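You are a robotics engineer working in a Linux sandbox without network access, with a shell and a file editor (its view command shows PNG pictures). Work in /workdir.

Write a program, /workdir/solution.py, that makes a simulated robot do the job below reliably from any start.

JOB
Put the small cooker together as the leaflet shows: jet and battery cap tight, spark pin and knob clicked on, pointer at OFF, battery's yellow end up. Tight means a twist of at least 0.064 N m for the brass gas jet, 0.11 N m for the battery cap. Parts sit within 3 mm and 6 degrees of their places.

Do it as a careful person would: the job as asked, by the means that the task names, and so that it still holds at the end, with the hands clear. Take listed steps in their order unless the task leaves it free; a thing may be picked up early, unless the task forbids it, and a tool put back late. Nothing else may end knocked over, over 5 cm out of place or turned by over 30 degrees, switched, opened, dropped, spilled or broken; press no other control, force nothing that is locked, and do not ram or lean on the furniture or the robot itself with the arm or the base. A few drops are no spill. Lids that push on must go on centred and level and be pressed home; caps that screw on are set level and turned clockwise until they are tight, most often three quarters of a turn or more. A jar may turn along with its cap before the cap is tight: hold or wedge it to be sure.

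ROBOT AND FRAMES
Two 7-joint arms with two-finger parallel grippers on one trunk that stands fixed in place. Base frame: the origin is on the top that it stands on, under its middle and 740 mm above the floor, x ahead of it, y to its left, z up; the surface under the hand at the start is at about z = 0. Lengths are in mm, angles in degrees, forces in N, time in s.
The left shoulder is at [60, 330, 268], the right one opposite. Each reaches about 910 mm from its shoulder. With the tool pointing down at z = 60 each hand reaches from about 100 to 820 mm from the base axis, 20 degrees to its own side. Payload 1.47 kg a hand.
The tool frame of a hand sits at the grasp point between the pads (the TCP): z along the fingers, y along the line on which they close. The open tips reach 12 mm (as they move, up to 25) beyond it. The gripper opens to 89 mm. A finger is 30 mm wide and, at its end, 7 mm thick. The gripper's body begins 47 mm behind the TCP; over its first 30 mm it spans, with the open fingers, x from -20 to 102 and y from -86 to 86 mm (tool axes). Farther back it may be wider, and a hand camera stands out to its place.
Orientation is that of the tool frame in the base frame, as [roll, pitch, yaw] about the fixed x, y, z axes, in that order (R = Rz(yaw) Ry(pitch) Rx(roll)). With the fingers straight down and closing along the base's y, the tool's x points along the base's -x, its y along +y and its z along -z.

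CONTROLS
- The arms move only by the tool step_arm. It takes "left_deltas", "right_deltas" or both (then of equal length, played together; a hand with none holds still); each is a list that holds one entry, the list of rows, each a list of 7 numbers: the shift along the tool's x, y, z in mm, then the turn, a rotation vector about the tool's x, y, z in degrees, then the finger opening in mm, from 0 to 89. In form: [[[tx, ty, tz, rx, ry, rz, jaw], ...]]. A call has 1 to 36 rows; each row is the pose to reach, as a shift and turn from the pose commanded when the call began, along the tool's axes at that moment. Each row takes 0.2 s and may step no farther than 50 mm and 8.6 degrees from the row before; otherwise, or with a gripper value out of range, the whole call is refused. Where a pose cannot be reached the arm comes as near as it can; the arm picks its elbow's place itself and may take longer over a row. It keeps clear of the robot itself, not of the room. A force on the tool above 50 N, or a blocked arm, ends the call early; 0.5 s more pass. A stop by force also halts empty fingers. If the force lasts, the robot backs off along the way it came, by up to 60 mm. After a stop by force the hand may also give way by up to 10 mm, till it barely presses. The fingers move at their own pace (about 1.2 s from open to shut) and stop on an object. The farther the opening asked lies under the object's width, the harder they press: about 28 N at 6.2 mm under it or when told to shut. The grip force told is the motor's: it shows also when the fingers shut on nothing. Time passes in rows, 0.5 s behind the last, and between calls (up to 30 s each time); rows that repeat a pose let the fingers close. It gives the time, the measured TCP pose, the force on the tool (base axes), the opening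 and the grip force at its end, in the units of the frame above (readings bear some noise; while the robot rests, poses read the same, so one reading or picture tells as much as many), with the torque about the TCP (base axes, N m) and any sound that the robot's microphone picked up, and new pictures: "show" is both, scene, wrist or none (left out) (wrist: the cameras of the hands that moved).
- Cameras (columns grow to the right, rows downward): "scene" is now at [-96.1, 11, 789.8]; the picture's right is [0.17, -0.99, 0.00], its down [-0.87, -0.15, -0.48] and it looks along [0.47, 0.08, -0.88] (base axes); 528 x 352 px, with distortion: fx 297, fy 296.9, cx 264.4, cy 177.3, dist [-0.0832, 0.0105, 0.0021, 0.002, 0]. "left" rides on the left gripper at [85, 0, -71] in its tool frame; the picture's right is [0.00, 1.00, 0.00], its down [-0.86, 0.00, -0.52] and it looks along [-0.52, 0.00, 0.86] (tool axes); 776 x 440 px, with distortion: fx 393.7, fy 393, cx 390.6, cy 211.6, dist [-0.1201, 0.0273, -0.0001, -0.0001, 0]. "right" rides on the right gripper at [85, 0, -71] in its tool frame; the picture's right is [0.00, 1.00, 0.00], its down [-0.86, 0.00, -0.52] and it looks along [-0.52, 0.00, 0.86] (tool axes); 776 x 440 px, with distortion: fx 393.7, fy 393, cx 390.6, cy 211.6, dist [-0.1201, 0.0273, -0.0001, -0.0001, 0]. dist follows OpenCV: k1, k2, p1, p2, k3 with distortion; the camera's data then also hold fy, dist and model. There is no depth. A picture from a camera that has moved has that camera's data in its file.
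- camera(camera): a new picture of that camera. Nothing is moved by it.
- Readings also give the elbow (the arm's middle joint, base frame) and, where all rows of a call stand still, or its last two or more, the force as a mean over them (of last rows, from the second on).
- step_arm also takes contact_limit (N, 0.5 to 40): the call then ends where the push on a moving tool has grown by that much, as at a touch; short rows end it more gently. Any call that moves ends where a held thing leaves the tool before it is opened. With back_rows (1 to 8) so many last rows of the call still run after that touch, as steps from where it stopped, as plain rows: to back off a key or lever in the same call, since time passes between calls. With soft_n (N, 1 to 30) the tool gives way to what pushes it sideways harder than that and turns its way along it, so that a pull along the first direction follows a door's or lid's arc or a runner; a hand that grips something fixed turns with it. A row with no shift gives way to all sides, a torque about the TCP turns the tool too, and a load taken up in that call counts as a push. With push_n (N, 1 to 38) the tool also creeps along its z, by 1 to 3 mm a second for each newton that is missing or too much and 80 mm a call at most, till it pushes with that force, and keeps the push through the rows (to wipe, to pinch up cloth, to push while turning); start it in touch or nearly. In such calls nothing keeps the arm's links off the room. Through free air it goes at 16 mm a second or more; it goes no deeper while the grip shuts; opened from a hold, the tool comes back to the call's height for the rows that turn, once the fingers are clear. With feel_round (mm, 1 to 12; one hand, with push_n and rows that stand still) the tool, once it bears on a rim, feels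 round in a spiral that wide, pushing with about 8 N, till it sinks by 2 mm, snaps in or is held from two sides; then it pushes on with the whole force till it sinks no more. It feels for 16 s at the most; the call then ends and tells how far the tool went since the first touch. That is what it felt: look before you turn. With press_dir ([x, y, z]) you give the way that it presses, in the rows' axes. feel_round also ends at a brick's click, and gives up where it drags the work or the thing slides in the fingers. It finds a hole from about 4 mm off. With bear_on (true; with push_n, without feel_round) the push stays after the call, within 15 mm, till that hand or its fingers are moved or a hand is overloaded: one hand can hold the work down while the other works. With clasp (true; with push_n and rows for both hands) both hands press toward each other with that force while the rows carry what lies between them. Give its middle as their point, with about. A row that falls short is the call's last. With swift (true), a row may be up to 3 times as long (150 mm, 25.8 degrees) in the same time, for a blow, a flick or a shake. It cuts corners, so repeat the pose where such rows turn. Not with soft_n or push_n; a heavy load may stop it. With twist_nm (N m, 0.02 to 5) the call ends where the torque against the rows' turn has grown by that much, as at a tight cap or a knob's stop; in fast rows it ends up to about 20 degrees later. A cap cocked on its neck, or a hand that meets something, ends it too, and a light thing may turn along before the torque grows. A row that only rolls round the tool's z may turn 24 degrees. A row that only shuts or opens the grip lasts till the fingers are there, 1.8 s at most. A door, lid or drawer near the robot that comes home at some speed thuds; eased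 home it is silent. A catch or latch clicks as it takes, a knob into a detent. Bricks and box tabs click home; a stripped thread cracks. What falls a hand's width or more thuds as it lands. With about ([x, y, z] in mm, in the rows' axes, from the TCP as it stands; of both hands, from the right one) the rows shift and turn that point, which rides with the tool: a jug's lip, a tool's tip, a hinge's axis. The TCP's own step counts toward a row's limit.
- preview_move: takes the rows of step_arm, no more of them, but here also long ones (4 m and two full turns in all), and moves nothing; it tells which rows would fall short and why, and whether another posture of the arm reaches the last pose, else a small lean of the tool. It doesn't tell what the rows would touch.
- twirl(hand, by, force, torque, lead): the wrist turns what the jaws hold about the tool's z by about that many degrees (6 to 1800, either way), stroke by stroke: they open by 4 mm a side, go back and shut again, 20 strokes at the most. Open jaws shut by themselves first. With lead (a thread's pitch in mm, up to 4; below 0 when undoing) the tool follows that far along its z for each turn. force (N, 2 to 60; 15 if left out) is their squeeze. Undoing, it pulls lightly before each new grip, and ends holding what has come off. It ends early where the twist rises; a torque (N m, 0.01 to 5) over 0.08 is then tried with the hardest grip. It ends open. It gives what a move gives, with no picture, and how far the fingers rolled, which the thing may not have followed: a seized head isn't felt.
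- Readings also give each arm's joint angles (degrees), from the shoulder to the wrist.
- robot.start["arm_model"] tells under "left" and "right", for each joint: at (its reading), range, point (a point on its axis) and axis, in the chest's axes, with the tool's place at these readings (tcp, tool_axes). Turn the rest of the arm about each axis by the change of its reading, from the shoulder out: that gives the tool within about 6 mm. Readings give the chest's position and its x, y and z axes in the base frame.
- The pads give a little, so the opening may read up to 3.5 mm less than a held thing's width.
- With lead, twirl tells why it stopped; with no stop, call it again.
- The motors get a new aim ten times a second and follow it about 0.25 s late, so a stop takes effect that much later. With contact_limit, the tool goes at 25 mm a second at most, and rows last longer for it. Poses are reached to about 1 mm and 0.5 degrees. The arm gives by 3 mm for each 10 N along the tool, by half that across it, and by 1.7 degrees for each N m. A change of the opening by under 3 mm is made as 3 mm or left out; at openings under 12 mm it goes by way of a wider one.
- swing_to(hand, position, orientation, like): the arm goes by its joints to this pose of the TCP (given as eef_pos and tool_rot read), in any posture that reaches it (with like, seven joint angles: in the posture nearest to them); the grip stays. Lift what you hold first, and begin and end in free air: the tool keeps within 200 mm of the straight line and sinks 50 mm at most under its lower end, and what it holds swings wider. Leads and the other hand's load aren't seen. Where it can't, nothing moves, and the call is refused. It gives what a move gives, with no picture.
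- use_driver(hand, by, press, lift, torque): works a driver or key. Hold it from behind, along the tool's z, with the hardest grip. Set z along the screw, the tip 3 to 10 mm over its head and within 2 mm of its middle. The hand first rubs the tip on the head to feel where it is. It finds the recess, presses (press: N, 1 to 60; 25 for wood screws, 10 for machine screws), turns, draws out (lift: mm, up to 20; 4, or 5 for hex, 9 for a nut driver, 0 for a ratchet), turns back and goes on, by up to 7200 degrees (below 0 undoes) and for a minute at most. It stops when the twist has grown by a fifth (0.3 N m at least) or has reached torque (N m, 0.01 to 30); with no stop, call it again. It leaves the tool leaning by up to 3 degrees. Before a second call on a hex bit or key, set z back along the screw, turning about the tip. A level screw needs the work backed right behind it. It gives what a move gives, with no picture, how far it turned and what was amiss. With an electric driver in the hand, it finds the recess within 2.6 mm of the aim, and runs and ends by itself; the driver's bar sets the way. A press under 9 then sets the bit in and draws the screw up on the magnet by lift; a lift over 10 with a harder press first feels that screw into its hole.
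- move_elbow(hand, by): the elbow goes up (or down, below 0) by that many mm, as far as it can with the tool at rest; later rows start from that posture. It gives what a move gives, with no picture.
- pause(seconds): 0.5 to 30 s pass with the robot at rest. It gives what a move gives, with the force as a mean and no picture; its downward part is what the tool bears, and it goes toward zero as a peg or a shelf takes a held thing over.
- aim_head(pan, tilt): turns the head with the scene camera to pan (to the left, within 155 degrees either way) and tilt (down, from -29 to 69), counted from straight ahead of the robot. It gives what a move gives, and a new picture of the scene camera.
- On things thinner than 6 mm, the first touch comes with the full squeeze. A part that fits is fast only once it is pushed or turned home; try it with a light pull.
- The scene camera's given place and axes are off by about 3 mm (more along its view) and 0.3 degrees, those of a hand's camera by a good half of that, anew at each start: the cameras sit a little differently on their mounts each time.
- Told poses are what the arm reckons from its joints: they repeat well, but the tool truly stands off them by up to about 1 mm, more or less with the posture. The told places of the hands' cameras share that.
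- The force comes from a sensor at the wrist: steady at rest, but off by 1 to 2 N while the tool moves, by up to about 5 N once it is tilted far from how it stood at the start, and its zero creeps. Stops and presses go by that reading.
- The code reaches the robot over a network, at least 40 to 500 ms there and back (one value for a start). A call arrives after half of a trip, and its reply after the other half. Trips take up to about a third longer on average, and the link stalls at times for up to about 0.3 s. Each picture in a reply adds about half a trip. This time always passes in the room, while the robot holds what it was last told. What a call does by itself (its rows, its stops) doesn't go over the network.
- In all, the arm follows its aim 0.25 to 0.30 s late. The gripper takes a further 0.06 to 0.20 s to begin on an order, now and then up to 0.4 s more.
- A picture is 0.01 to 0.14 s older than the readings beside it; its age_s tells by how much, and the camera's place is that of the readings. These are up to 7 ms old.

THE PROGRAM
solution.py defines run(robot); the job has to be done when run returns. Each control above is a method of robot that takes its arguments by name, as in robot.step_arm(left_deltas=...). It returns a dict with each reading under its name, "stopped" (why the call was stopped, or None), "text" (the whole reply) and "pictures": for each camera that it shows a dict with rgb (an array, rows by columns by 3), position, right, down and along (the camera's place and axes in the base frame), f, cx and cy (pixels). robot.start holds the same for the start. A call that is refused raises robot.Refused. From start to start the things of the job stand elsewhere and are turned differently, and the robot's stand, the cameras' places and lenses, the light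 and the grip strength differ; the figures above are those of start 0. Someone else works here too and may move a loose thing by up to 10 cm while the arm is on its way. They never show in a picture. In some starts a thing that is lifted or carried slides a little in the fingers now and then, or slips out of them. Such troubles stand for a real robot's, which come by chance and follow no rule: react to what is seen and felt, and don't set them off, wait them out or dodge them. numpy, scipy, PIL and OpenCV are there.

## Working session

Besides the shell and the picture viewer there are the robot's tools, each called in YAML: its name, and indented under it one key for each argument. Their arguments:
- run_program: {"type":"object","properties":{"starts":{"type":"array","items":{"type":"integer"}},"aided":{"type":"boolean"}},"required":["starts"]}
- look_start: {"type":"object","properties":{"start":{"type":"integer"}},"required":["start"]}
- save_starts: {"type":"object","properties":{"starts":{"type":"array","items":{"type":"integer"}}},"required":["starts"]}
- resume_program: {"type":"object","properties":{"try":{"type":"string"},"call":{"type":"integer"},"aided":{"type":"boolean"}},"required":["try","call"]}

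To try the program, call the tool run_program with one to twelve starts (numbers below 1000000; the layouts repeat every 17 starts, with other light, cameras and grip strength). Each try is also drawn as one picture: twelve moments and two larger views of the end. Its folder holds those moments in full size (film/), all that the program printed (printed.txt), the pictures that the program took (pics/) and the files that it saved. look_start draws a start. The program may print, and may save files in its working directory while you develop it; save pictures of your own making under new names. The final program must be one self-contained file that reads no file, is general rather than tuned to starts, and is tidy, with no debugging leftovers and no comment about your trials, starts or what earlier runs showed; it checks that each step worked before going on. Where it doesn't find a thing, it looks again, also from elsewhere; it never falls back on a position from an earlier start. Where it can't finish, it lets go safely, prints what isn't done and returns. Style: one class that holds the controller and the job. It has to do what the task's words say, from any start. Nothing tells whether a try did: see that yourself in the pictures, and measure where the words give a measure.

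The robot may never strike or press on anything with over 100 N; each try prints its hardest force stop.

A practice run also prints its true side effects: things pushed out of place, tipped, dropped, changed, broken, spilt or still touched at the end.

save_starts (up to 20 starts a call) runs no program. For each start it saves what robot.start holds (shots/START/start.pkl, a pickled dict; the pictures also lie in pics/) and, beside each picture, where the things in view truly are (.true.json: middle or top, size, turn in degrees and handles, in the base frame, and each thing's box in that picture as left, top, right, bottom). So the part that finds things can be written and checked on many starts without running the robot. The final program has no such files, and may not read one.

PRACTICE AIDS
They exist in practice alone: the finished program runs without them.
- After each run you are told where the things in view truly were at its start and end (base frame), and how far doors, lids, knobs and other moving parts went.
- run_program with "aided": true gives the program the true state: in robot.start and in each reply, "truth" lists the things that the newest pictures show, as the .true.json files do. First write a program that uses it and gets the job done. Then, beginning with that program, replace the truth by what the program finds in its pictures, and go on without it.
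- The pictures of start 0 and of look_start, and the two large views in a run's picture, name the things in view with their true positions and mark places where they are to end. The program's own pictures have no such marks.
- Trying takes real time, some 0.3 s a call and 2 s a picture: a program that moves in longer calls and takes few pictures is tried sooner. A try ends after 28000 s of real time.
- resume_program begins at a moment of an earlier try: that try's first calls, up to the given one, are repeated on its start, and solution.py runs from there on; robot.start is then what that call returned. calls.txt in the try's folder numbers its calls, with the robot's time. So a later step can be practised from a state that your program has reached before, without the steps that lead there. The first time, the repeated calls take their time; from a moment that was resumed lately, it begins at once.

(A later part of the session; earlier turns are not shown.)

```bash
cd /workdir/dev; ls -la; cat p_head.py p_kin.py p_motion.py
```

```text
total 152
drwxr-xr-x 2 agent agent 4096 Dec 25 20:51 .
drwxr-xr-x 7 agent agent 4096 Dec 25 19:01 ..
-rw-r--r-- 1 agent agent 2815 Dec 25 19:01 base.py
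-rw-r--r-- 1 agent agent  892 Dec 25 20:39 e1.py
-rw-r--r-- 1 agent agent 3840 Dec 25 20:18 exp.py
-rw-r--r-- 1 agent agent 1144 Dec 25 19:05 geo.py
-rw-r--r-- 1 agent agent 3466 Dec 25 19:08 kin.py
-rw-r--r-- 1 agent agent 6001 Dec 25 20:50 lab.py
-rwxr-xr-x 1 agent agent   61 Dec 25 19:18 last
-rwxr-xr-x 1 agent agent  107 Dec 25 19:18 mk
-rw-r--r-- 1 agent agent 2457 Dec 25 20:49 mounts.pkl
-rw-r--r-- 1 agent agent 5095 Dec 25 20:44 old_lab.py
-rw-r--r-- 1 agent agent 4604 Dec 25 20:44 old_see.py
-rw-r--r-- 1 agent agent  629 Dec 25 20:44 p_head.py
-rw-r--r-- 1 agent agent 4109 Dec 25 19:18 p_kin.py
-rw-r--r-- 1 agent agent 7555 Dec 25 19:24 p_motion.py
-rw-r--r-- 1 agent agent 3331 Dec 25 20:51 p_parts.py
-rw-r--r-- 1 agent agent 7737 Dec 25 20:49 p_see.py
-rw-r--r-- 1 agent agent 2895 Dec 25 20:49 p_shape.py
-rw-r--r-- 1 agent agent  812 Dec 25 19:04 sheet.py
-rw-r--r-- 1 agent agent 1749 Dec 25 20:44 t1.py
-rw-r--r-- 1 agent agent  911 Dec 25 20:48 t10.py
-rw-r--r-- 1 agent agent 3929 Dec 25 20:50 t11.py
-rw-r--r-- 1 agent agent 1637 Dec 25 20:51 t12.py
-rw-r--r-- 1 agent agent 3793 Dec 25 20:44 t2.py
-rw-r--r-- 1 agent agent  798 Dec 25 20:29 t3.py
-rw-r--r-- 1 agent agent  768 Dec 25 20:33 t4.py
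-rw-r--r-- 1 agent agent  524 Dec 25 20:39 t5.py
-rw-r--r-- 1 agent agent  725 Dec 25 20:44 t6.py
-rw-r--r-- 1 agent agent 1175 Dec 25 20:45 t7.py
-rw-r--r-- 1 agent agent  815 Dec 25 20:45 t8.py
-rw-r--r-- 1 agent agent 2142 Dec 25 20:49 t9.py
from itertools import permutations
from types import SimpleNamespace

import cv2
import numpy as np
from scipy import ndimage
from scipy.optimize import least_squares
from scipy.spatial.transform import Rotation

HANDS = ('left', 'right')
OPEN = 89.0
UNFIT = 5000
COLUMN_RADIUS = 62
# Balls (x, y, z, radius) in the tool frame that hold the gripper and its camera.
HAND_HULL = np.array([[0, 0, -70, 54], [0, 50, -60, 40], [0, -50, -60, 40], [85, 0, -71, 24]], float)
JOINT_ROOM = np.array([45, 20, 30, 12, 12, 15, 20])
JOINT_WEIGHT = np.array([4, 4, 4, 15, 6, 6, 4])

GREY, BRASS, RED, BLACK, BLUE = range(5)
CANVAS = (900, 510)
# ---------------------------------------------------------------- geometry

def turn(axis, degrees):
    """Rotation matrices about axis 0, 1 or 2, for one angle or an array of them."""
    a = np.radians(np.asarray(degrees, float))
    i, j = (axis + 1) % 3, (axis + 2) % 3
    m = np.zeros(a.shape + (3, 3))
    m[..., axis, axis] = 1
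    m[..., i, i] = m[..., j, j] = np.cos(a)
    m[..., j, i], m[..., i, j] = np.sin(a), -np.sin(a)
    return m


def upright(yaw):
    """Tool pointing down, its camera looking towards the compass direction yaw."""
    return turn(2, yaw) @ np.diag([-1.0, 1.0, -1.0])


def norm(v):
    return np.linalg.norm(v, axis=-1)


def unit(v):
    return v / norm(v)[..., None]


def wrap(degrees, period=360):
    return (degrees + period / 2) % period - period / 2


def bearing(v):
    return np.degrees(np.arctan2(v[..., 1], v[..., 0]))


def heading(degrees):
    return turn(2, degrees)[..., 0]


def at_height(p, z):
    return np.array([p[0], p[1], z], float)


def tip_reach(width):
    """How far the finger tips stand beyond the TCP at an opening."""
    return np.sqrt(55.0 ** 2 - (width / 2 - 9) ** 2) - 30


# ---------------------------------------------------------------- arm kinematics

def arm_model(start, hand):
    """Link vectors of an arm with all joints at zero, where its axes run z, y, z, y, z, y, z."""
    m = start['arm_model'][hand]
    origin, chest = np.array(start['chest position']), np.array(start['chest axes']).T
    R, t, points, axes = chest, origin, [], []
    for point, axis, angle in zip(np.array(m['point']), unit(np.array(m['axis'])), m['at']):
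        points.append(R @ point + t)
        axes.append(R @ axis)
        back = Rotation.from_rotvec(-axis * angle, degrees=True).as_matrix()
        t, R = t + R @ (point - back @ point), R @ back
    flat = np.array([1, 0, 1])
    return SimpleNamespace(
        sign=np.sign(np.sum(axes, axis=1)), limits=np.array(m['range']), shoulder=points[0],
        upper=(points[3] - points[0]) * flat, fore=(points[4] - points[3]) * flat,
        hand=(R @ m['tcp'] + t - points[4]) * flat, tool=R @ np.array(m['tool_axes']).T)


def forward(arm, q):
    """TCP, tool axes, elbow and wrist for one posture or an array of them."""
    q = np.moveaxis(q * arm.sign, -1, 0)
    R3 = turn(2, q[0]) @ turn(1, q[1]) @ turn(2, q[2])
    R4 = R3 @ turn(1, q[3])
    R6 = R4 @ turn(2, q[4]) @ turn(1, q[5])
    elbow = arm.shoulder + R3 @ arm.upper
    wrist = elbow + R4 @ arm.fore
    return wrist + R6 @ arm.hand, R6 @ turn(2, q[6]) @ arm.tool, elbow, wrist


def postures(arm, p, R):
    """The postures within the joint limits that reach a pose, sampled over the last joint."""
    q7 = np.arange(-171.0, 172, 3)
    R6 = R @ arm.tool.T @ turn(2, -q7)
    span = p - R6 @ arm.hand - arm.shoulder
    u, a, b = unit(span), norm(arm.upper), norm(arm.fore)
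    found = []
    with np.errstate(invalid='ignore', divide='ignore'):
        q4 = np.degrees(np.arccos((norm(span) ** 2 - a * a - b * b) / (2 * a * b)))
        q4 += bearing(arm.upper[::-2]) - bearing(arm.fore[::-2])
        lean = bearing((arm.upper + turn(1, q4) @ arm.fore)[:, ::-2])
        along = np.sum(u * R6[:, :, 1], axis=1)
        across = R6[:, :, 1] - along[:, None] * u
        c = (-along / np.tan(np.radians(q4 - lean)) / norm(across))[:, None]
        for elbow_side in (1, -1):
            v = c * unit(across) + elbow_side * np.sqrt(1 - c * c) * np.cross(u, unit(across))
            R3 = np.stack([v, np.cross(u, v), u], -1) @ turn(1, -lean)
            M = (R3 @ turn(1, q4)).transpose(0, 2, 1) @ R6
            q5, q6 = np.arctan2(-M[:, 0, 1], M[:, 1, 1]), np.arctan2(-M[:, 2, 0], M[:, 2, 2])
            for s in (1, -1):
                q1, q3 = np.arctan2(s * R3[:, 1, 2], s * R3[:, 0, 2]), np.arctan2(s * R3[:, 2, 1], -s * R3[:, 2, 0])
                q = np.degrees([q1, s * np.arccos(R3[:, 2, 2]), q3, np.radians(q4), q5, q6, np.radians(q7)])
                found.append(q.T * arm.sign)
        q = np.vstack(found)
        return q[np.all((q > arm.limits[:, 0] + 3) & (q < arm.limits[:, 1] - 3), axis=1)]

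    # ------------------------------------------------------------ readings and plain moves

    def call(self, control, **arguments):
        """Runs a control and keeps its readings."""
        reply = getattr(self.robot, control)(**arguments)
        self.state = reply
        return reply

    def pose(self, hand):
        R = Rotation.from_euler('xyz', self.state[hand + '_tool_rot'], degrees=True).as_matrix()
        return np.array(self.state[hand + '_eef_pos'], float), R

    def joints(self, hand):
        return np.array(self.state[hand + '_joint angles'], float)

    def rows_to(self, hand, p, R, step, spin):
        """Rows from the commanded pose to another."""
        p0, R0 = self.aim[hand]
        way = np.r_[R0.T @ (p - p0), Rotation.from_matrix(R0.T @ R).as_rotvec(degrees=True)]
        n = int(np.clip(np.ceil(max(norm(way[:3]) / step, norm(way[3:]) / spin)), 1, 33))
        return [[*map(float, way * k / n), self.jaw[hand]] for k in range(1, n + 1)]

    def move(self, hand, p=None, R=None, jaw=None, step=30.0, spin=8.0, rest=0, **options):
        """A straight move of the tool; tells whether it ran to its end."""
        p = self.aim[hand][0] if p is None else np.array(p, float)
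        R = self.aim[hand][1] if R is None else R
        if jaw is not None:
            self.jaw[hand] = float(np.clip(jaw, 0, OPEN))
        rows = self.rows_to(hand, p, R, step, spin)
        self.call('step_arm', **{hand + '_deltas': [rows + rows[-1:] * rest]}, **options)
        whole = not self.state['stopped'] and 'push_n' not in options and norm(self.pose(hand)[0] - p) < 12
        self.aim[hand] = (p, R) if whole else self.pose(hand)
        return whole

    def lift(self, hand, by, **options):
        return self.move(hand, self.aim[hand][0] + [0, 0, by], **options)

    def settle(self, hand, p, R=None, **options):
        """Moves to a pose and takes out what the arm misses it by."""
        whole = self.move(hand, p, R, rest=1, **options)
        for _ in range(2):
            miss = p - self.pose(hand)[0]
            if not whole or norm(miss[:2]) < 0.3 and abs(miss[2]) < 0.6:
                break
            whole = self.move(hand, self.aim[hand][0] + miss, rest=1)
        return whole

    # ------------------------------------------------------------ postures and travel

    def clearance(self, hand, q):
        """How far postures keep from the side wall and from both arms' columns, in mm."""
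        p, R, elbow, wrist = forward(self.arms[hand], q)
        hull = p[..., None, :] + np.einsum('...ij,kj->...ki', R, HAND_HULL[:, :3])
        gaps = [elbow[..., 1] - 105 - self.wall, wrist[..., 1] - 70 - self.wall,
                np.min(hull[..., 1] - HAND_HULL[:, 3], axis=-1) - self.wall]
        for arm in self.arms.values():
            gaps.append(np.min(norm((hull - arm.shoulder)[..., :2]) - HAND_HULL[:, 3], axis=-1) - COLUMN_RADIUS)
        return np.min(gaps, axis=0)

    def strain(self, hand, q):
        """Cost of postures: an upright elbow, an unflipped wrist and room at the joints are best."""
        arm = self.arms[hand]
        p, _, elbow, _ = forward(arm, q)
        out, lean = unit((p - arm.shoulder)[..., :2]), elbow - arm.shoulder
        sideways = np.abs(lean[..., 0] * out[..., 1] - lean[..., 1] * out[..., 0])
        room = np.minimum(q - arm.limits[:, 0], arm.limits[:, 1] - q)
        gap = self.clearance(hand, q)
        return (sideways + 90 * (np.abs(q[..., 4]) > 90) + 5 * np.maximum(0, 450 - elbow[..., 2])
                + np.maximum(0, JOINT_ROOM - room) @ JOINT_WEIGHT + 2 * np.maximum(0, np.abs(q[..., 2]) - 80)
                + 3 * np.maximum(0, 30 - gap) + UNFIT * (gap < 0))

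    def stance(self, hand, poses):
        """Cost and first posture of the best way through poses that lie close together."""
        total, first = 0, None
        for p, R in reversed(poses):
            q = postures(self.arms[hand], p, R)
            if not len(q):
                return np.inf, None
            cost = self.strain(hand, q)
            if first is not None:
                change = np.abs(q[:, None] - first[None])
                cost = cost + np.min(total + np.maximum(0, change - [45, 45, 45, 45, 15, 45, 12]).sum(-1) * 10, axis=1)
            total, first = cost, q
        return total.min() / len(poses), first[total.argmin()]

    def stations(self, hand):
        """Postures in free air ahead of an arm, through which it changes over its wrist."""
        arm, found = self.arms[hand], []
        for radius, height, flip in ((300, 220, 0), (210, 190, 1), (210, 190, -1)):
            p = at_height(arm.shoulder + radius * heading(10 * arm.sign[0]), height)
            q = postures(arm, p, upright(90))
            q = q[np.round(q[:, 4] / 180) == flip]
            found.append(q[self.strain(hand, q).argmin()])
        return found

    def leg_cost(self, hand, a, b):
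        """Length of a straight way in joint space; infinite where it is not clear."""
        q = np.linspace(a, b, 15)
        p, R, _, _ = forward(self.arms[hand], q)
        low = (p[:, None] + np.einsum('nij,kj->nki', R, HAND_HULL[:, :3]))[..., 2] - HAND_HULL[:, 3]
        low = np.minimum(low.min(axis=1), p[:, 2] - 25)
        gap = self.clearance(hand, q)
        flips = np.round(a[4] / 180) != np.round(b[4] / 180)
        if gap.min() < min(gap[0], gap[-1], 10) - 3 or low.min() < min(low[0], low[-1], 150) - 12:
            return np.inf
        if flips and (p[:, 0].max() > 560 or np.ptp(p[:, 1]) > 220):
            return np.inf
        return np.abs(b - a).max() + 40

    def hop(self, hand, a, b):
        """Swings along a straight way in joint space, in pieces that keep close to their chords."""
        q = np.linspace(a, b, 21)
        p, R, _, _ = forward(self.arms[hand], q)
        tilt, split = np.degrees(np.arccos(np.clip(-R[:, 2, 2], -1, 1))), 10
        if tilt.max() > max(tilt[0], tilt[-1]) + 15:
            split = tilt.argmax()
        elif norm(p - np.linspace(p[0], p[-1], 21)).max() < 150:
            try:
                angles = Rotation.from_matrix(R[-1]).as_euler('xyz', degrees=True)
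                self.call('swing_to', hand=hand, position=p[-1].tolist(), orientation=angles.tolist(), like=b.tolist())
                self.aim[hand] = self.pose(hand) if self.state['stopped'] else (p[-1], R[-1])
                return not self.state['stopped']
            except self.robot.Refused:
                if np.abs(b - a).max() < 20:
                    return False
        return self.hop(hand, a, q[split]) and self.hop(hand, q[split], b)

    def travel(self, hand, goal):
        """Takes an arm to a posture, directly or by way of its stations."""
        for attempt in range(3):
            here, routes = self.joints(hand), []
            for count in range(3):
                for via in permutations(self.stations(hand), count):
                    route = [here, *(q.copy() for q in via), goal]
                    for k in range(1, count + 1):
                        route[k][6] = np.interp(k, [0, count + 1], [here[6], goal[6]])
                    cost = sum(self.leg_cost(hand, a, b) for a, b in zip(route, route[1:]))
                    routes.append((cost + 500 * (count < attempt), route))
            cost, route = min(routes, key=lambda r: r[0])
            if np.isinf(cost):
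                return False
            if all(self.hop(hand, a, b) for a, b in zip(route, route[1:])):
                return True
            if self.state['stopped']:
                return False
        return False
```

```bash
cd /workdir/dev; cat p_shape.py p_parts.py p_see.py
```

```text
# ---------------------------------------------------------------- shapes

def pose_of(p, R=None):
    """A rigid placement as a 4 x 4 matrix."""
    T = np.eye(4)
    T[:3, 3], T[:3, :3] = p, np.eye(3) if R is None else R
    return T


def carry(T, points):
    return points @ T[:3, :3].T + T[:3, 3]


def loft(hoops, paint, spacing=3.0, trust=1.0):
    """A closed surface through rings of points, with sample points along its edges and the trust that they earn."""
    a = np.asarray(hoops, float)
    b, d = np.roll(a, -1, 1), np.roll(a, -1, 0)
    c = np.roll(b, -1, 0)
    normal = np.cross(c - a, d - b)
    normal *= np.sign(np.sum(normal * (a - a.mean((0, 1)))))
    area = norm(normal) / 2
    normal /= 2 * area[..., None] + 1e-9
    start, run = np.stack([a, a]).reshape(-1, 3), np.stack([b - a, d - a]).reshape(-1, 3)
    sides = np.stack([np.stack([normal, np.roll(normal, 1, axis)], -2) for axis in (0, 1)]).reshape(-1, 2, 3)
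    count = np.ceil(norm(run) / spacing - 1e-6).astype(int) * np.all(norm(sides) > 0.5, axis=1)
    edge = np.repeat(np.arange(len(count)), count)
    share = (np.arange(len(edge)) - np.repeat(count.cumsum() - count, count) + 0.5) / count[edge]
    faces = area > 1e-3
    return dict(quads=np.stack([a, b, c, d], -2)[faces], normals=normal[faces], areas=area[faces],
                paints=np.full(faces.sum(), paint), points=start[edge] + run[edge] * share[:, None],
                tangents=unit(run[edge]), sides=sides[edge], lengths=norm(run[edge]) / count[edge],
                trust=np.full(len(edge), trust))


def rings(profile, at=(0, 0), corners=48, spread=(0, 0)):
    """Rings from (radius, height) pairs; spread draws their quarters apart into rounded rectangles."""
    r, z = np.array(profile, float).T[..., None, None]
    way = heading((np.arange(corners) + 0.5) * 360 / corners)
    return np.sign(way) * [*spread, 0] + [*at, 0] + r * way / np.cos(np.pi / corners) + z * [0, 0, 1]


def lathe(profile, paint=GREY, **placing):
    return loft(rings(profile, **placing), paint)


def plate(outline, thickness, paint, yaw=0, hub=None):
    """An upright plate from (x, z) pairs, all of which can be seen from its hub."""
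    x, z = np.array(outline, float).T
    face = np.stack([x, 0 * x, z], -1)
    middle = 0 * face + (face.mean(0) if hub is None else [hub[0], 0, hub[1]])
    half = np.array([0, thickness / 2, 0])
    return loft(np.array([middle - half, face - half, face + half, middle + half]) @ turn(2, yaw).T, paint)


def shape(*pieces):
    """One shape from pieces; an edge is a crease where its two faces meet at a marked angle."""
    s = SimpleNamespace(**{key: np.concatenate([piece[key] for piece in pieces]) for key in pieces[0]})
    s.crease = np.sum(s.sides[:, 0] * s.sides[:, 1], axis=1) < 0.88
    s.middle = (s.points.min(0) + s.points.max(0)) / 2
    s.radius = norm(s.points - s.middle).max()
    return s

def jaws(width):
    """Both fingers and their links at an opening, in the tool frame."""
    tip = tip_reach(width)
    cuts = ((0, 0, 0), (0, 15, 7.5), (17, 15, 8.5), (17.5, 15, 13), (38, 15, 17), (50, 17, 27), (66, 17, 42), (66, 0, 0))
    return shape(*(loft([[(x, side * (width / 2 + y), tip - back) for x, y in ((-a, 0), (a, 0), (a, b), (-a, b))]
                         for back, a, b in cuts], BLACK, 50) for side in (1, -1)))


CASE = rings([(9, 10), (9, 64.5), (6.6, 70)], at=(45, 0), spread=(135.6, 95.6))
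TRAY = shape(loft(rings([(15, 0), (15, 13.7), (14, 13.7), (14, 4)], corners=16, spread=(109.7, 134.7)), GREY, 4))
POST, VALVE, NECK = (0, 37.2), (140, -52), (140, 55)
PRONG = [(72.3, 10), (82.5, 10), (82.5, 49.8), (34.3, 49.8), (34.3, 41.9), (72.3, 33.7)]

SHAPES = {
    'body': shape(
        loft(np.concatenate([CASE, rings([(47.8, 70), (47.8, 10)])]), GREY, 6, 0.03),
        lathe([(47.8, 45), (47.8, 70), (46.4, 76), (44.8, 76), (44.8, 49.9), (10.1, 49.9), (9, 56.2), (0, 56.2), (0, 45)]),
        lathe([(0, 56.2), (3, 56.2), (3, 63.5), (2, 64.5), (0, 64.5)], BRASS, corners=16),
        lathe([(0, 50), (1.8, 50), (1.8, 61), (0, 61)], at=POST, corners=16),
        lathe([(0, 70), (8, 70), (8, 76.5), (6.4, 78), (0, 78)], at=VALVE, corners=24),
        lathe([(0, 78), (2.8, 78), (2.8, 89.2), (2, 90), (0, 90)], BRASS, at=VALVE, corners=16),
        lathe([(7.6, 70), (11.1, 70), (11.1, 76), (7.6, 76)], BLACK, at=NECK, corners=32)),
    'tray': TRAY,
    'other tray': TRAY,
    'jet': shape(
        lathe([(0, 0), (7.35, 0), (7.35, 12), (0, 12)], BRASS, corners=6),
        lathe([(0, 12), (6.75, 12), (6.75, 15), (3, 19), (0, 19)], BRASS, corners=24)),
    'spark pin': shape(
        lathe([(0, 0), (5.95, 0), (5.95, 31), (5.3, 33), (3, 36), (1.8, 36.4), (0, 36.4)], corners=24),
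        lathe([(0, 36.4), (0.8, 36.4), (0.8, 43), (0, 43)], corners=16)),
    'burner cup': shape(
        lathe([(10.8, 0), (17, 0), (17, 29), (29.1, 29), (29.1, 41), (24.2, 41), (24.2, 34), (10.8, 34)])),
    'drip ring': shape(
        lathe([(48.8, 0), (70, 0), (70, 11.7), (68.5, 11.7), (68.5, 1.6), (50.6, 1.6), (50.6, 11.7), (48.8, 11.7)], corners=72)),
    'flame ring': shape(
        lathe([(10.8, 0), (23, 0), (23, 7), (28.9, 7), (28.9, 14.5), (27.9, 16.5), (26, 18.2), (23, 19), (10.8, 19.3)], BRASS)),
    'crown': shape(
        lathe([(0, 0), (10, 0), (10, 7.5), (18.7, 7.5), (18.8, 14.5), (18.3, 15.8), (17, 16.7), (15, 17), (0, 17.2)], BLACK)),
    'collar': shape(lathe([(8.6, 0), (26, 0), (26, 8), (8.6, 8.3)], RED)),
    'knob': shape(
        lathe([(0, 0), (19, 0), (19, 11), (0, 11)], BLACK),
        plate([(-18.1, 11), (18.1, 11), (18.1, 25), (-18.1, 25)], 12, BLACK),
        plate([(1.9, 26.5), (16.1, 26.5), (16.1, 27), (1.9, 27)], 3.1, GREY)),
    'battery': shape(
        lathe([(0, 0), (6.9, 0), (6.9, 33.6), (0, 33.6)], BLUE, corners=24),
        lathe([(0, 33.6), (6.9, 33.6), (6.9, 48.4), (0, 48.4)], BRASS, corners=24),
        lathe([(0, 48.4), (2.65, 48.4), (2.65, 50), (0, 50)], corners=16)),
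    'battery cap': shape(lathe([(0, 0), (16.7, 0), (16.7, 19), (16, 23.4), (0, 25)], BLACK)),
    'pot stand': shape(
        lathe([(71.9, 0), (79.7, 0), (79.7, 10), (71.9, 10)], BLACK, corners=72),
        *(plate(PRONG, 4.5, BLACK, yaw, (76, 45)) for yaw in (45, 135, 225, 315))),
}

# ---------------------------------------------------------------- pictures

def make_view(picture, hand, tool, width):
    """A hand camera's picture without lens distortion, with its edge directions and kinds of paint."""
    f = picture['f']
    lens = np.array([[f, 0, picture['cx']], [0, picture.get('fy', f), picture['cy']], [0, 0, 1]])
    ideal = np.array([[f, 0, CANVAS[0] / 2], [0, f, CANVAS[1] / 2], [0, 0, 1]])
    source = cv2.initUndistortRectifyMap(lens, np.array(picture.get('dist', np.zeros(5))), None, ideal, CANVAS, cv2.CV_32FC2)[0]
    rgb = np.maximum(0, cv2.remap(picture['rgb'].astype(np.float32), source, None, cv2.INTER_CUBIC, borderMode=cv2.BORDER_REPLICATE))
    inside = np.all((source > 3) & (source < np.array(picture['rgb'].shape[1::-1]) - 4), axis=-1)
    tone = cv2.GaussianBlur(np.sqrt(rgb + 25) * 16, (0, 0), 0.8)
    gx, gy = (cv2.Sobel(tone, cv2.CV_32F, *order, scale=0.125) for order in ((1, 0), (0, 1)))
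    xx, xy, yy = ((a * b).sum(-1) for a, b in ((gx, gx), (gx, gy), (gy, gy)))
    faint = max(9.0, 6 * np.median((xx + yy)[inside]))
    edges = np.stack([xx - yy, 2 * xy], -1) * (inside / (xx + yy + faint))[..., None]
    return SimpleNamespace(hand=hand, tool=tool, fingers=(jaws(width), tool), focal=f, rgb=rgb, tone=tone, edges=edges, inside=inside)


def project(view, points):
    """Pixels of points, and the points in the camera's frame."""
    c = (points - view.camera[:3, 3]) @ view.camera[:3, :3]
    return c[..., :2] * (view.focal / np.maximum(c[..., 2:], 1)) + np.array(CANVAS) / 2, c


def sample(image, pixels):
    """Picture values at a table of pixels."""
    return cv2.remap(image, pixels.astype(np.float32), None, cv2.INTER_LINEAR)


def lookup(image, pixels):
    """Picture values at the nearest pixels."""
    x, y = np.moveaxis(np.clip(pixels + 0.5, 0, np.array(CANVAS) - 1).astype(int), -1, 0)
    return image[y, x]


def hidden(eye, points, things):
    """Which points the placed shapes hide from an eye."""
    covered = np.zeros(len(points), bool)
    for s, T in things:
        rays, middle = (points - eye) @ T[:3, :3], (carry(T, s.middle) - eye) @ T[:3, :3]
        near = np.flatnonzero(~covered & (norm(np.cross(unit(rays), middle)) < s.radius))
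        if len(near):
            corners = s.quads - s.middle + middle
            depth = np.sum(corners[:, 0] * s.normals, axis=1)
            corners, rays = corners[depth < 0], rays[near].astype(np.float32)
            fence = np.cross(corners, np.roll(corners, -1, 1))
            fence *= np.sign(np.sum(fence.sum(1) * corners[:, 0], axis=1))[:, None, None]
            behind = rays @ s.normals[depth < 0].T.astype(np.float32) < depth[depth < 0] - 0.35
            for k in range(4):
                behind &= rays @ fence[:, k].T.astype(np.float32) >= 0
            covered[near] = behind.any(axis=1)
    return covered


def outline(view, s, T, others=(), most=500):
    """The edges of a placed shape that show in a view: points, the picture's directions across them, pixel lengths."""
    eye = view.camera[:3, 3]
    facing = np.einsum('nkj,nj->nk', s.sides, (eye - T[:3, 3]) @ T[:3, :3] - s.points) > 0
    index = np.flatnonzero((facing[:, 0] != facing[:, 1]) | s.crease & facing[:, 0])
    stride = max(1, len(index) / most)
    index = index[np.arange(0, len(index) - 0.5, stride).astype(int)]
    index = index[~hidden(eye, carry(T, s.points[index]), [(s, T), *others])]
    points = carry(T, s.points[index])
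    along = project(view, points + 0.1 * s.tangents[index] @ T[:3, :3].T)[0] - project(view, points)[0]
    return points, along[:, ::-1] * [1, -1] / (norm(along)[:, None] + 1e-9), norm(along) * 10 * s.lengths[index] * stride, s.trust[index]


def doubled(across):
    """Directions as vectors of twice their angle, so that opposite ones agree."""
    return np.stack([across[:, 0] ** 2 - across[:, 1] ** 2, 2 * across[:, 0] * across[:, 1]], -1)


def nearest_edges(view, pixels, across, reach):
    """Offsets from pixels to the edges that the picture shows beside them, and how sure each is."""
    steps = np.arange(-reach - 1, reach + 1.1, 0.5)
    line = pixels[:, None] + steps[:, None] * across[:, None]
    slope = norm(sample(view.tone, line + 0.5 * across[:, None]) - sample(view.tone, line - 0.5 * across[:, None]))
    clear = np.maximum(0, np.sum(sample(view.edges, line) * doubled(across)[:, None], axis=-1))[:, 1:-1]
    before, here, after = slope[:, :-2], slope[:, 1:-1], slope[:, 2:]
    worth = ((here >= before) & (here > after)) * clear * np.sqrt(here) * np.exp(-(steps[1:-1] / reach) ** 2 * 1.5)
    best = np.arange(len(pixels)), worth.argmax(axis=1)
    shift = 0.25 * (after - before)[best] / np.maximum((2 * here - before - after)[best], 1e-6)
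    return steps[1:-1][best[1]] + np.clip(shift, -0.25, 0.25), clear[best] * (worth[best] > 0)


def matches(view, s, T, others, reach):
    """The outline's points in a view, each with its direction, length, offset to an edge and sureness."""
    points, across, length, trust = outline(view, s, T, [view.fingers, *others])
    pixels = project(view, points)[0]
    keep = lookup(view.inside, pixels)
    found = nearest_edges(view, pixels[keep], across[keep], reach) if keep.any() else (length[keep], length[keep])
    return points[keep], across[keep], (length * trust)[keep], *found


def nudge(shift):
    """The placement for a small shift and rotation vector."""
    return pose_of(shift[:3], Rotation.from_rotvec(shift[3:]).as_matrix())


def fit(s, T, views, loose, others=(), reaches=(6, 4, 2.5, 1.5, 1.5), frame=np.eye(3), mount=(1e-3, 1e-3)):
    """Draws a placed shape onto the edges of views; loose and mount are the expected errors in mm and degrees.

    Gives the placement and the correction of the cameras' mount that goes with it."""
    spread = np.r_[loose[:3], np.radians(loose[3:]), [mount[0]] * 3, [np.radians(mount[1])] * 3, [0.25] * 3 * len(views)]
    x = np.zeros(len(spread))

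    def placed():
        return pose_of(T[:3, 3], frame) @ nudge(x[:6]) @ pose_of(np.zeros(3), frame.T @ T[:3, :3])

    for reach in reaches:
        rows, offsets, weights, P = [], [], [], placed()
        for k, view in enumerate(views):
            view = SimpleNamespace(**vars(view))
            view.camera = pose_of(-x[12 + 3 * k:15 + 3 * k]) @ view.camera @ nudge(x[6:12])
            points, across, length, offset, sure = matches(view, s, P, others, reach)
            c = project(view, points)[1]
            near = np.c_[across, -np.sum(across * c[:, :2], axis=1) / c[:, 2]] * view.focal / c[:, 2:]
            far = near @ view.camera[:3, :3].T
            row = np.zeros((len(c), len(x)))
            row[:, :12] = np.c_[far @ frame, np.cross(points - P[:3, 3], far) @ frame, -near, np.cross(near, c)]
            row[:, 12 + 3 * k:15 + 3 * k] = far
            rows.append(row)
            offsets.append(offset)
            weights.append(sure ** 2 * np.minimum(length, 8) / 12)
        rows, offsets, weights, step = np.vstack(rows), np.concatenate(offsets), np.concatenate(weights), 0 * x
        for scale in np.array([1.0, 0.6, 0.4, 0.3, 0.3]) * reach:
            w = weights / (scale ** 2 + (offsets - rows @ step) ** 2)
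            step = np.linalg.solve(rows.T * w @ rows + np.diag(spread ** -2), rows.T @ (w * offsets) - x / spread ** 2)
        x += step
    return placed(), nudge(x[6:12])


def agreement(s, T, views, others=()):
    """The share of a placed shape's outline that lies on edges, and how many pixels of it show."""
    good = shown = 0
    for view in views:
        _, _, length, offset, sure = matches(view, s, T, others, 2)
        good, shown = good + length @ (sure * (np.abs(offset) < 1.5)), shown + length.sum()
    return good / (shown + 10), shown
```

```bash
cd /workdir/dev; cat lab.py exp.py e1.py mk last; ls /workdir/runs
```

```text
import pickle, glob, sys, os, time
D='/workdir/dev/'
for f in ('p_head.py','p_kin.py','p_shape.py','p_parts.py','p_see.py'): exec(open(D+f).read())
np.set_printoptions(precision=2, suppress=True, linewidth=170)
R0='/workdir/runs/'
NOM=pose_of([85,0,-71],np.array([[0,1,0],[-0.856,0,-0.517],[-0.517,0,0.856]]).T); NOM[:3,:3]=Rotation.from_matrix(NOM[:3,:3]).as_matrix()
MOUNTS=pickle.load(open(D+'mounts.pkl','rb')) if os.path.exists(D+'mounts.pkl') else {}
NAMES={'body':'small cooker body','jet':'brass gas jet','flame ring':'brass flame ring','crown':'burner crown','collar':'knob collar','knob':'flame knob','battery':'ignition battery','pot stand':'round pot stand'}
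def load(n, hand=None, cal=True):
    n=n if n.startswith('/') else R0+n
    d=pickle.load(open(n+'.pkl','rb')); p,R=d['pose']; start=int(n.split('_start')[1].split('/')[0])
    if hand is None:
        b=os.path.basename(n)
        if start==0: hand='right' if (np.array(d['pic']['position'])-p-R@[85,0,-71])[2]<0 else 'left'
        else: hand='left' if any(k in b for k in ('left','sv_0','sv_3','burner','flamering','stand')) else 'right'
    v=make_view(d['pic'],hand,pose_of(p,R),d.get('width') or 89); v.camera=v.tool@(MOUNTS.get((start,hand),NOM) if cal else NOM)
    v.name=os.path.basename(n); v.truth={t['name']:t for t in d.get('truth') or []}; v.pic=d['pic']
    return v
def truth(views,name):
    for v in views[::-1]:
        t=v.truth.get(NAMES.get(name,name))
        if t:
            R=turn(2,t['yaw']+90*(name=='knob')); p=at_height(t['centre'],t['foot_top_z'][0])
            return pose_of(p+(R@[-57.5,0,0] if name=='body' else 0),R)
def crop(v, things, size=420, pad=12, draw=True, others=None, whole=False):
    s,T=things[0]; px=project(v,carry(T,s.points))[0]; px=np.clip(px,0,CANVAS)
    c=(px.min(0)+px.max(0))/2; half=(px.max(0)-px.min(0)).max()/2+pad; k=size/(2*half)
    M=np.array([[k,0,size/2-k*c[0]],[0,k,size/2-k*c[1]]]); sz=(size,size)
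    if whole: M=np.eye(3)[:2]*size/900; sz=(size,size*510//900)
    im=cv2.warpAffine(v.rgb[:,:,::-1],M,sz,flags=cv2.INTER_CUBIC); im=(np.clip(im/255,0,1)**0.75*255).astype(np.uint8).copy()
    if draw:
        for s,T in things:
            px=project(v,outline(v,s,T,[t for t in things if t[0] is not s]+([v.fingers] if others is None else others),2000)[0])[0]
            for q in px@M[:,:2].T+M[:,2]:
                if np.abs(q).max()<5000: cv2.circle(im,tuple(int(x) for x in np.round(q*8)),7,(255,0,255),-1,cv2.LINE_AA,3)
    cv2.putText(im,v.name,(4,14),0,0.5,(0,0,255),1)
    return im
def sheet(ims,cols,out='/tmp/a.png'):
    ims=list(ims)
    while len(ims)%cols: ims.append(ims[0]*0)
    cv2.imwrite(out,np.vstack([np.hstack(ims[i:i+cols]) for i in range(0,len(ims),cols)]))
def six(T): return np.r_[T[:3,3],Rotation.from_matrix(T[:3,:3]).as_rotvec(degrees=True)]
inv=np.linalg.inv
from scipy.spatial import cKDTree
def dimfit(build,P,groups,loose,mount=(1e-3,1e-3),reaches=(3,2,1.5,1.5,1.5),sd=2,others=lambda g:(),hold=0):
    """groups: list of dict(views,T)"""
    P=dict(P); P0=dict(P); keys=list(P); nk=len(keys); NS=lambda P:build(SimpleNamespace(**P))
    for g in groups: g.setdefault('T0',g['T']); g.setdefault('cams',[v.camera.copy() for v in g['views']]); g['x']=np.zeros(12+3*len(g['views']))
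    sd0=sd
    for it,reach in enumerate(reaches):
        sd=1e-4 if it<hold else sd0
        s=NS(P); ds=[]
        for k in keys:
            s2=NS({**P,k:P[k]+1e-3})
            if len(s2.points)!=len(s.points): s2=NS({**P,k:P[k]-1e-3}); sg=-1
            else: sg=1
            ds.append(sg*(s2.points-s.points)*1e3 if len(s2.points)==len(s.points) else np.clip(sg*(s2.points[cKDTree(s2.points).query(s.points)[1]]-s.points)*1e3,-1,1))
        ds=np.array(ds); tree=cKDTree(s.points); blocks=[]
        for g in groups:
            x=g['x']; T=g['T']=pose_of(g['T0'][:3,3])@nudge(x[:6])@pose_of(np.zeros(3),g['T0'][:3,:3]); R=[];O=[];W=[]
            for k,view in enumerate(g['views']):
                view.camera=pose_of(-x[12+3*k:15+3*k])@g['cams'][k]@nudge(x[6:12])
                pts,ac,ln,off,sure=matches(view,s,T,others(g),reach); c=project(view,pts)[1]
                near=np.c_[ac,-np.sum(ac*c[:,:2],1)/c[:,2]]*view.focal/c[:,2:]; far=near@view.camera[:3,:3].T
                row=np.zeros((len(c),nk+len(x))); i=tree.query(carry(inv(T),pts))[1]
                row[:,:nk]=np.einsum('knj,nj->nk',ds[:,i],far@T[:3,:3]); row[:,nk:nk+12]=np.c_[far,np.cross(pts-T[:3,3],far),-near,np.cross(near,c)]; row[:,nk+12+3*k:nk+15+3*k]=far
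                R.append(row);O.append(off);W.append(sure**2*np.minimum(ln,8)/12)
            lo=g.get('loose',loose); sp=np.r_[lo[:3],np.radians(lo[3:]),[mount[0]]*3,[np.radians(mount[1])]*3,[0.25]*3*len(g['views'])]
            blocks.append([np.vstack(R),np.concatenate(O),np.concatenate(W),sp,x,np.zeros(nk+len(x))])
        for scale in np.array([1,.6,.4,.3,.3])*reach:
            H=np.eye(nk)/sd**2; b=-np.array([P[k]-P0[k] for k in keys])/sd**2; keep=[]
            for R,O,W,sp,x,step in blocks:
                w=W/(scale**2+(O-R@step)**2); A=R.T*w@R; c=R.T@(w*O); D=np.linalg.inv(A[nk:,nk:]+np.diag(sp**-2)); e=c[nk:]-x/sp**2
                H+=A[:nk,:nk]-A[:nk,nk:]@D@A[nk:,:nk]; b+=c[:nk]-A[:nk,nk:]@D@e; keep.append((D,e,A[nk:,:nk]))
            dp=np.linalg.solve(H,b)
            for B,(D,e,A) in zip(blocks,keep): B[5]=np.r_[dp,D@(e-A@dp)]
        for k,d in zip(keys,dp): P[k]+=d
        for B in blocks: B[4]+=B[5][nk:]
    print(' '.join('%s=%.2f(%.2f)'%(k,P[k],e) for k,e in zip(keys,np.sqrt(np.diag(inv(H))))))
    return P,NS(P)
def blank(c,r,z0,z1):
    s=shape(lathe([(0,z0),(r,z0),(r,z1),(0,z1)],at=c)); s.crease[:]=False; s.sides[:]=0; s.quads=s.quads[:1]*0; s.normals=s.normals[:1]; return s
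FULL={'jet':'brassgasjet','spark pin':'sparkpin','drip ring':'dripring','collar':'knobcollar','knob':'flameknob','battery':'ignitionbattery','battery cap':'batterycap','burner cup':'burnercup','flame ring':'brassflamering','crown':'burnercrown','pot stand':'roundpotstand'}
import pickle
np.set_printoptions(precision=1, suppress=True, linewidth=170)
BORING = ('arm_model', 't', 'chest position', 'chest axes', 'head pan, tilt', 'pictures', 'text', 'truth')
class X:
    def __init__(self, robot):
        self.robot, self.state = robot, robot.start if "left_eef_pos" in robot.start else robot.pause(seconds=0.5)
        st = pickle.load(open('/workdir/shots/0/start.pkl', 'rb')) if 'arm_model' not in robot.start else robot.start
        self.arms = {h: arm_model(st, h) for h in HANDS}
        self.aim = {h: self.pose(h) for h in HANDS}
        self.jaw = {h: min(89.0, float(self.state[h + '_width'])) for h in HANDS}
        self.wall = -580; self.loud()
    def loud(s):
        f = s.call
        def g(control, **kw):
            r = f(control, **kw)
            if r.get('heard'): print('   HEARD', r['heard'], 'in', control, r['t'])
            return r
        s.call = g
    def snap(s, h, name):
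        o = s.robot.camera(camera=h); pic = o['pictures'][h]
        pickle.dump(dict(pic=pic, pose=s.pose(h) if h != 'scene' else None, truth=o.get('truth'), width=s.state.get(h + '_width')), open(name + '.pkl', 'wb'))
        cv2.imwrite(name + '.png', pic['rgb'][:, :, ::-1]); s.truth = {t['name']: t for t in o.get('truth') or []}
    def look(s, h, T, az, theta, d, name):
        c = []
        for a in np.atleast_1d(az):
            R = upright(a) @ turn(1, 31.2 - theta)
            p = np.array(T, float) - d * (R @ [-0.518, 0, 0.855]) - R @ [85, 0, -71]
            c.append((*s.stance(h, [(p, R)]), a))
        cost, q, a = min(c, key=lambda r: r[0])
        if cost > UNFIT or not s.travel(h, q): print('no look', name, cost); return
        s.move(h, rest=1); s.snap(h, name)
    def tell(s, n):
        t = s.truth.get(n); print('   TRUE', n, t and {k: v for k, v in t.items() if k not in ('name', 'size')})
    def rep(s, h, tag):
        o = s.state
        extra = {k: v for k, v in o.items() if k not in BORING and v is not None and not any(k.endswith(e) for e in ('eef_pos', 'tool_rot', '_force', 'ft_torque', '_width', 'joint angles', '_elbow', 'mean force')) and 'joints allow' not in k and not k.startswith('stopped in')}
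        if 'stopped' in extra: extra['stopped'] = extra['stopped'].split('): ')[-1][:60]
        print(tag, 't', o['t'], 'p', o[h + '_eef_pos'], 'yaw %.1f' % wrap(o[h + '_tool_rot'][2] + 180), 'F', o[h + '_force'], 'T', o[h + '_ft_torque'], 'w', o[h + '_width'], o[h + '_grip_force'], extra or '')
    def swing(s, h, p, yaws, low=None):
        p = np.array(p, float)
        c = [(*s.stance(h, [(p, upright(y))] + ([(at_height(p, low), upright(y))] if low else [])), y) for y in np.atleast_1d(yaws)]
        cost, q, y = min(c, key=lambda r: r[0])
        ok = s.travel(h, q)
        if not ok or np.abs(s.joints(h) - q).max() > 15: print('SWING', ok, cost, y, q, s.joints(h))
        assert ok
    def pick(s, h, xy, ztip, w, yaws, extra=20, squeeze=12, name='pick', off=(0, 0)):
        z = ztip + tip_reach(w)
        s.swing(h, [*xy, 150], yaws, z); xy = np.array(xy) - (s.aim[h][1] @ [*off, 0])[:2]; s.move(h, [*xy, z + 50], jaw=min(89, w + extra)); s.settle(h, np.array([*xy, z]), step=15)
        s.move(h, jaw=max(0, w - squeeze), rest=1); s.rep(h, name + ' grip'); s.lift(h, 20, step=8); s.move(h, [*xy, 160], rest=2); s.rep(h, name + ' up')
    def do(s, h, fn, tag, **kw):
        s.call(fn, **kw); s.aim[h] = s.pose(h); s.rep(h, tag)
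    def push(s, h, n, tag, rows=5, **kw):
        s.move(h, rest=rows - 1, push_n=n, **kw); s.rep(h, tag)
    def touch(s, h, d, tag='touch', lim=3):
        s.lift(h, -d, step=1.5, contact_limit=lim); s.rep(h, tag)
    def body(s, x, y):
        t = s.truth['small cooker body']; return np.array(t['centre'][:2]) + (turn(2, t['yaw']) @ [x, y, 0])[:2]
    def at(s, n): return np.array(s.truth[n]['centre'][:2])
def run(robot):
    b = X(robot); h = 'left'
    print(b.pose(h), b.joints(h))
    def sw(p, y, like):
        try:
            b.call('swing_to', hand=h, position=list(p), orientation=Rotation.from_matrix(upright(y)).as_euler('xyz', degrees=True).tolist(), like=list(map(float, like))); print('ok', p, y, b.joints(h), b.state['left_elbow'])
        except robot.Refused as e: print('refused', p, y, e)
    sw([132, 184, 170], 30, [-28.4, -29.3, 28.9, 151.1, -163.4, -56.1, 18.])
    for y in range(0, 360, 30):
        for z in (170, 60):
            c, q = b.stance(h, [(np.array([132, 184, z]), upright(y))])
            if z == 170: sw([132, 184, z], y, q); print('    want', round(c), q)
            else:
                b.aim[h] = b.pose(h)
                r = robot.preview_move(left_deltas=[b.rows_to(h, np.array([132, 184, z]), b.aim[h][1], 30, 8)]); print('    ', r['text'][:300])
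#!/bin/bash
cd /workdir; cat dev/p_head.py dev/p_kin.py dev/exp.py dev/p_motion.py dev/e1.py > solution.py
#!/bin/bash
ls -d /workdir/runs/*/ | tail -${1:-1} | head -1
002_start6
003_start0
004_start0
005_start0
006_start3
007_start0
008_start0
009_start0
010_start0
011_start0
012_start0
013_start0
014_start0
015_start0
016_start0
017_start0
018_start0
019_start0
020_start0
021_start0
022_start0
023_start0
024_start11
024_start13
024_start5
024_start6
024_start7
024_start8
025_start11
025_start13
025_start6
026_start11
```

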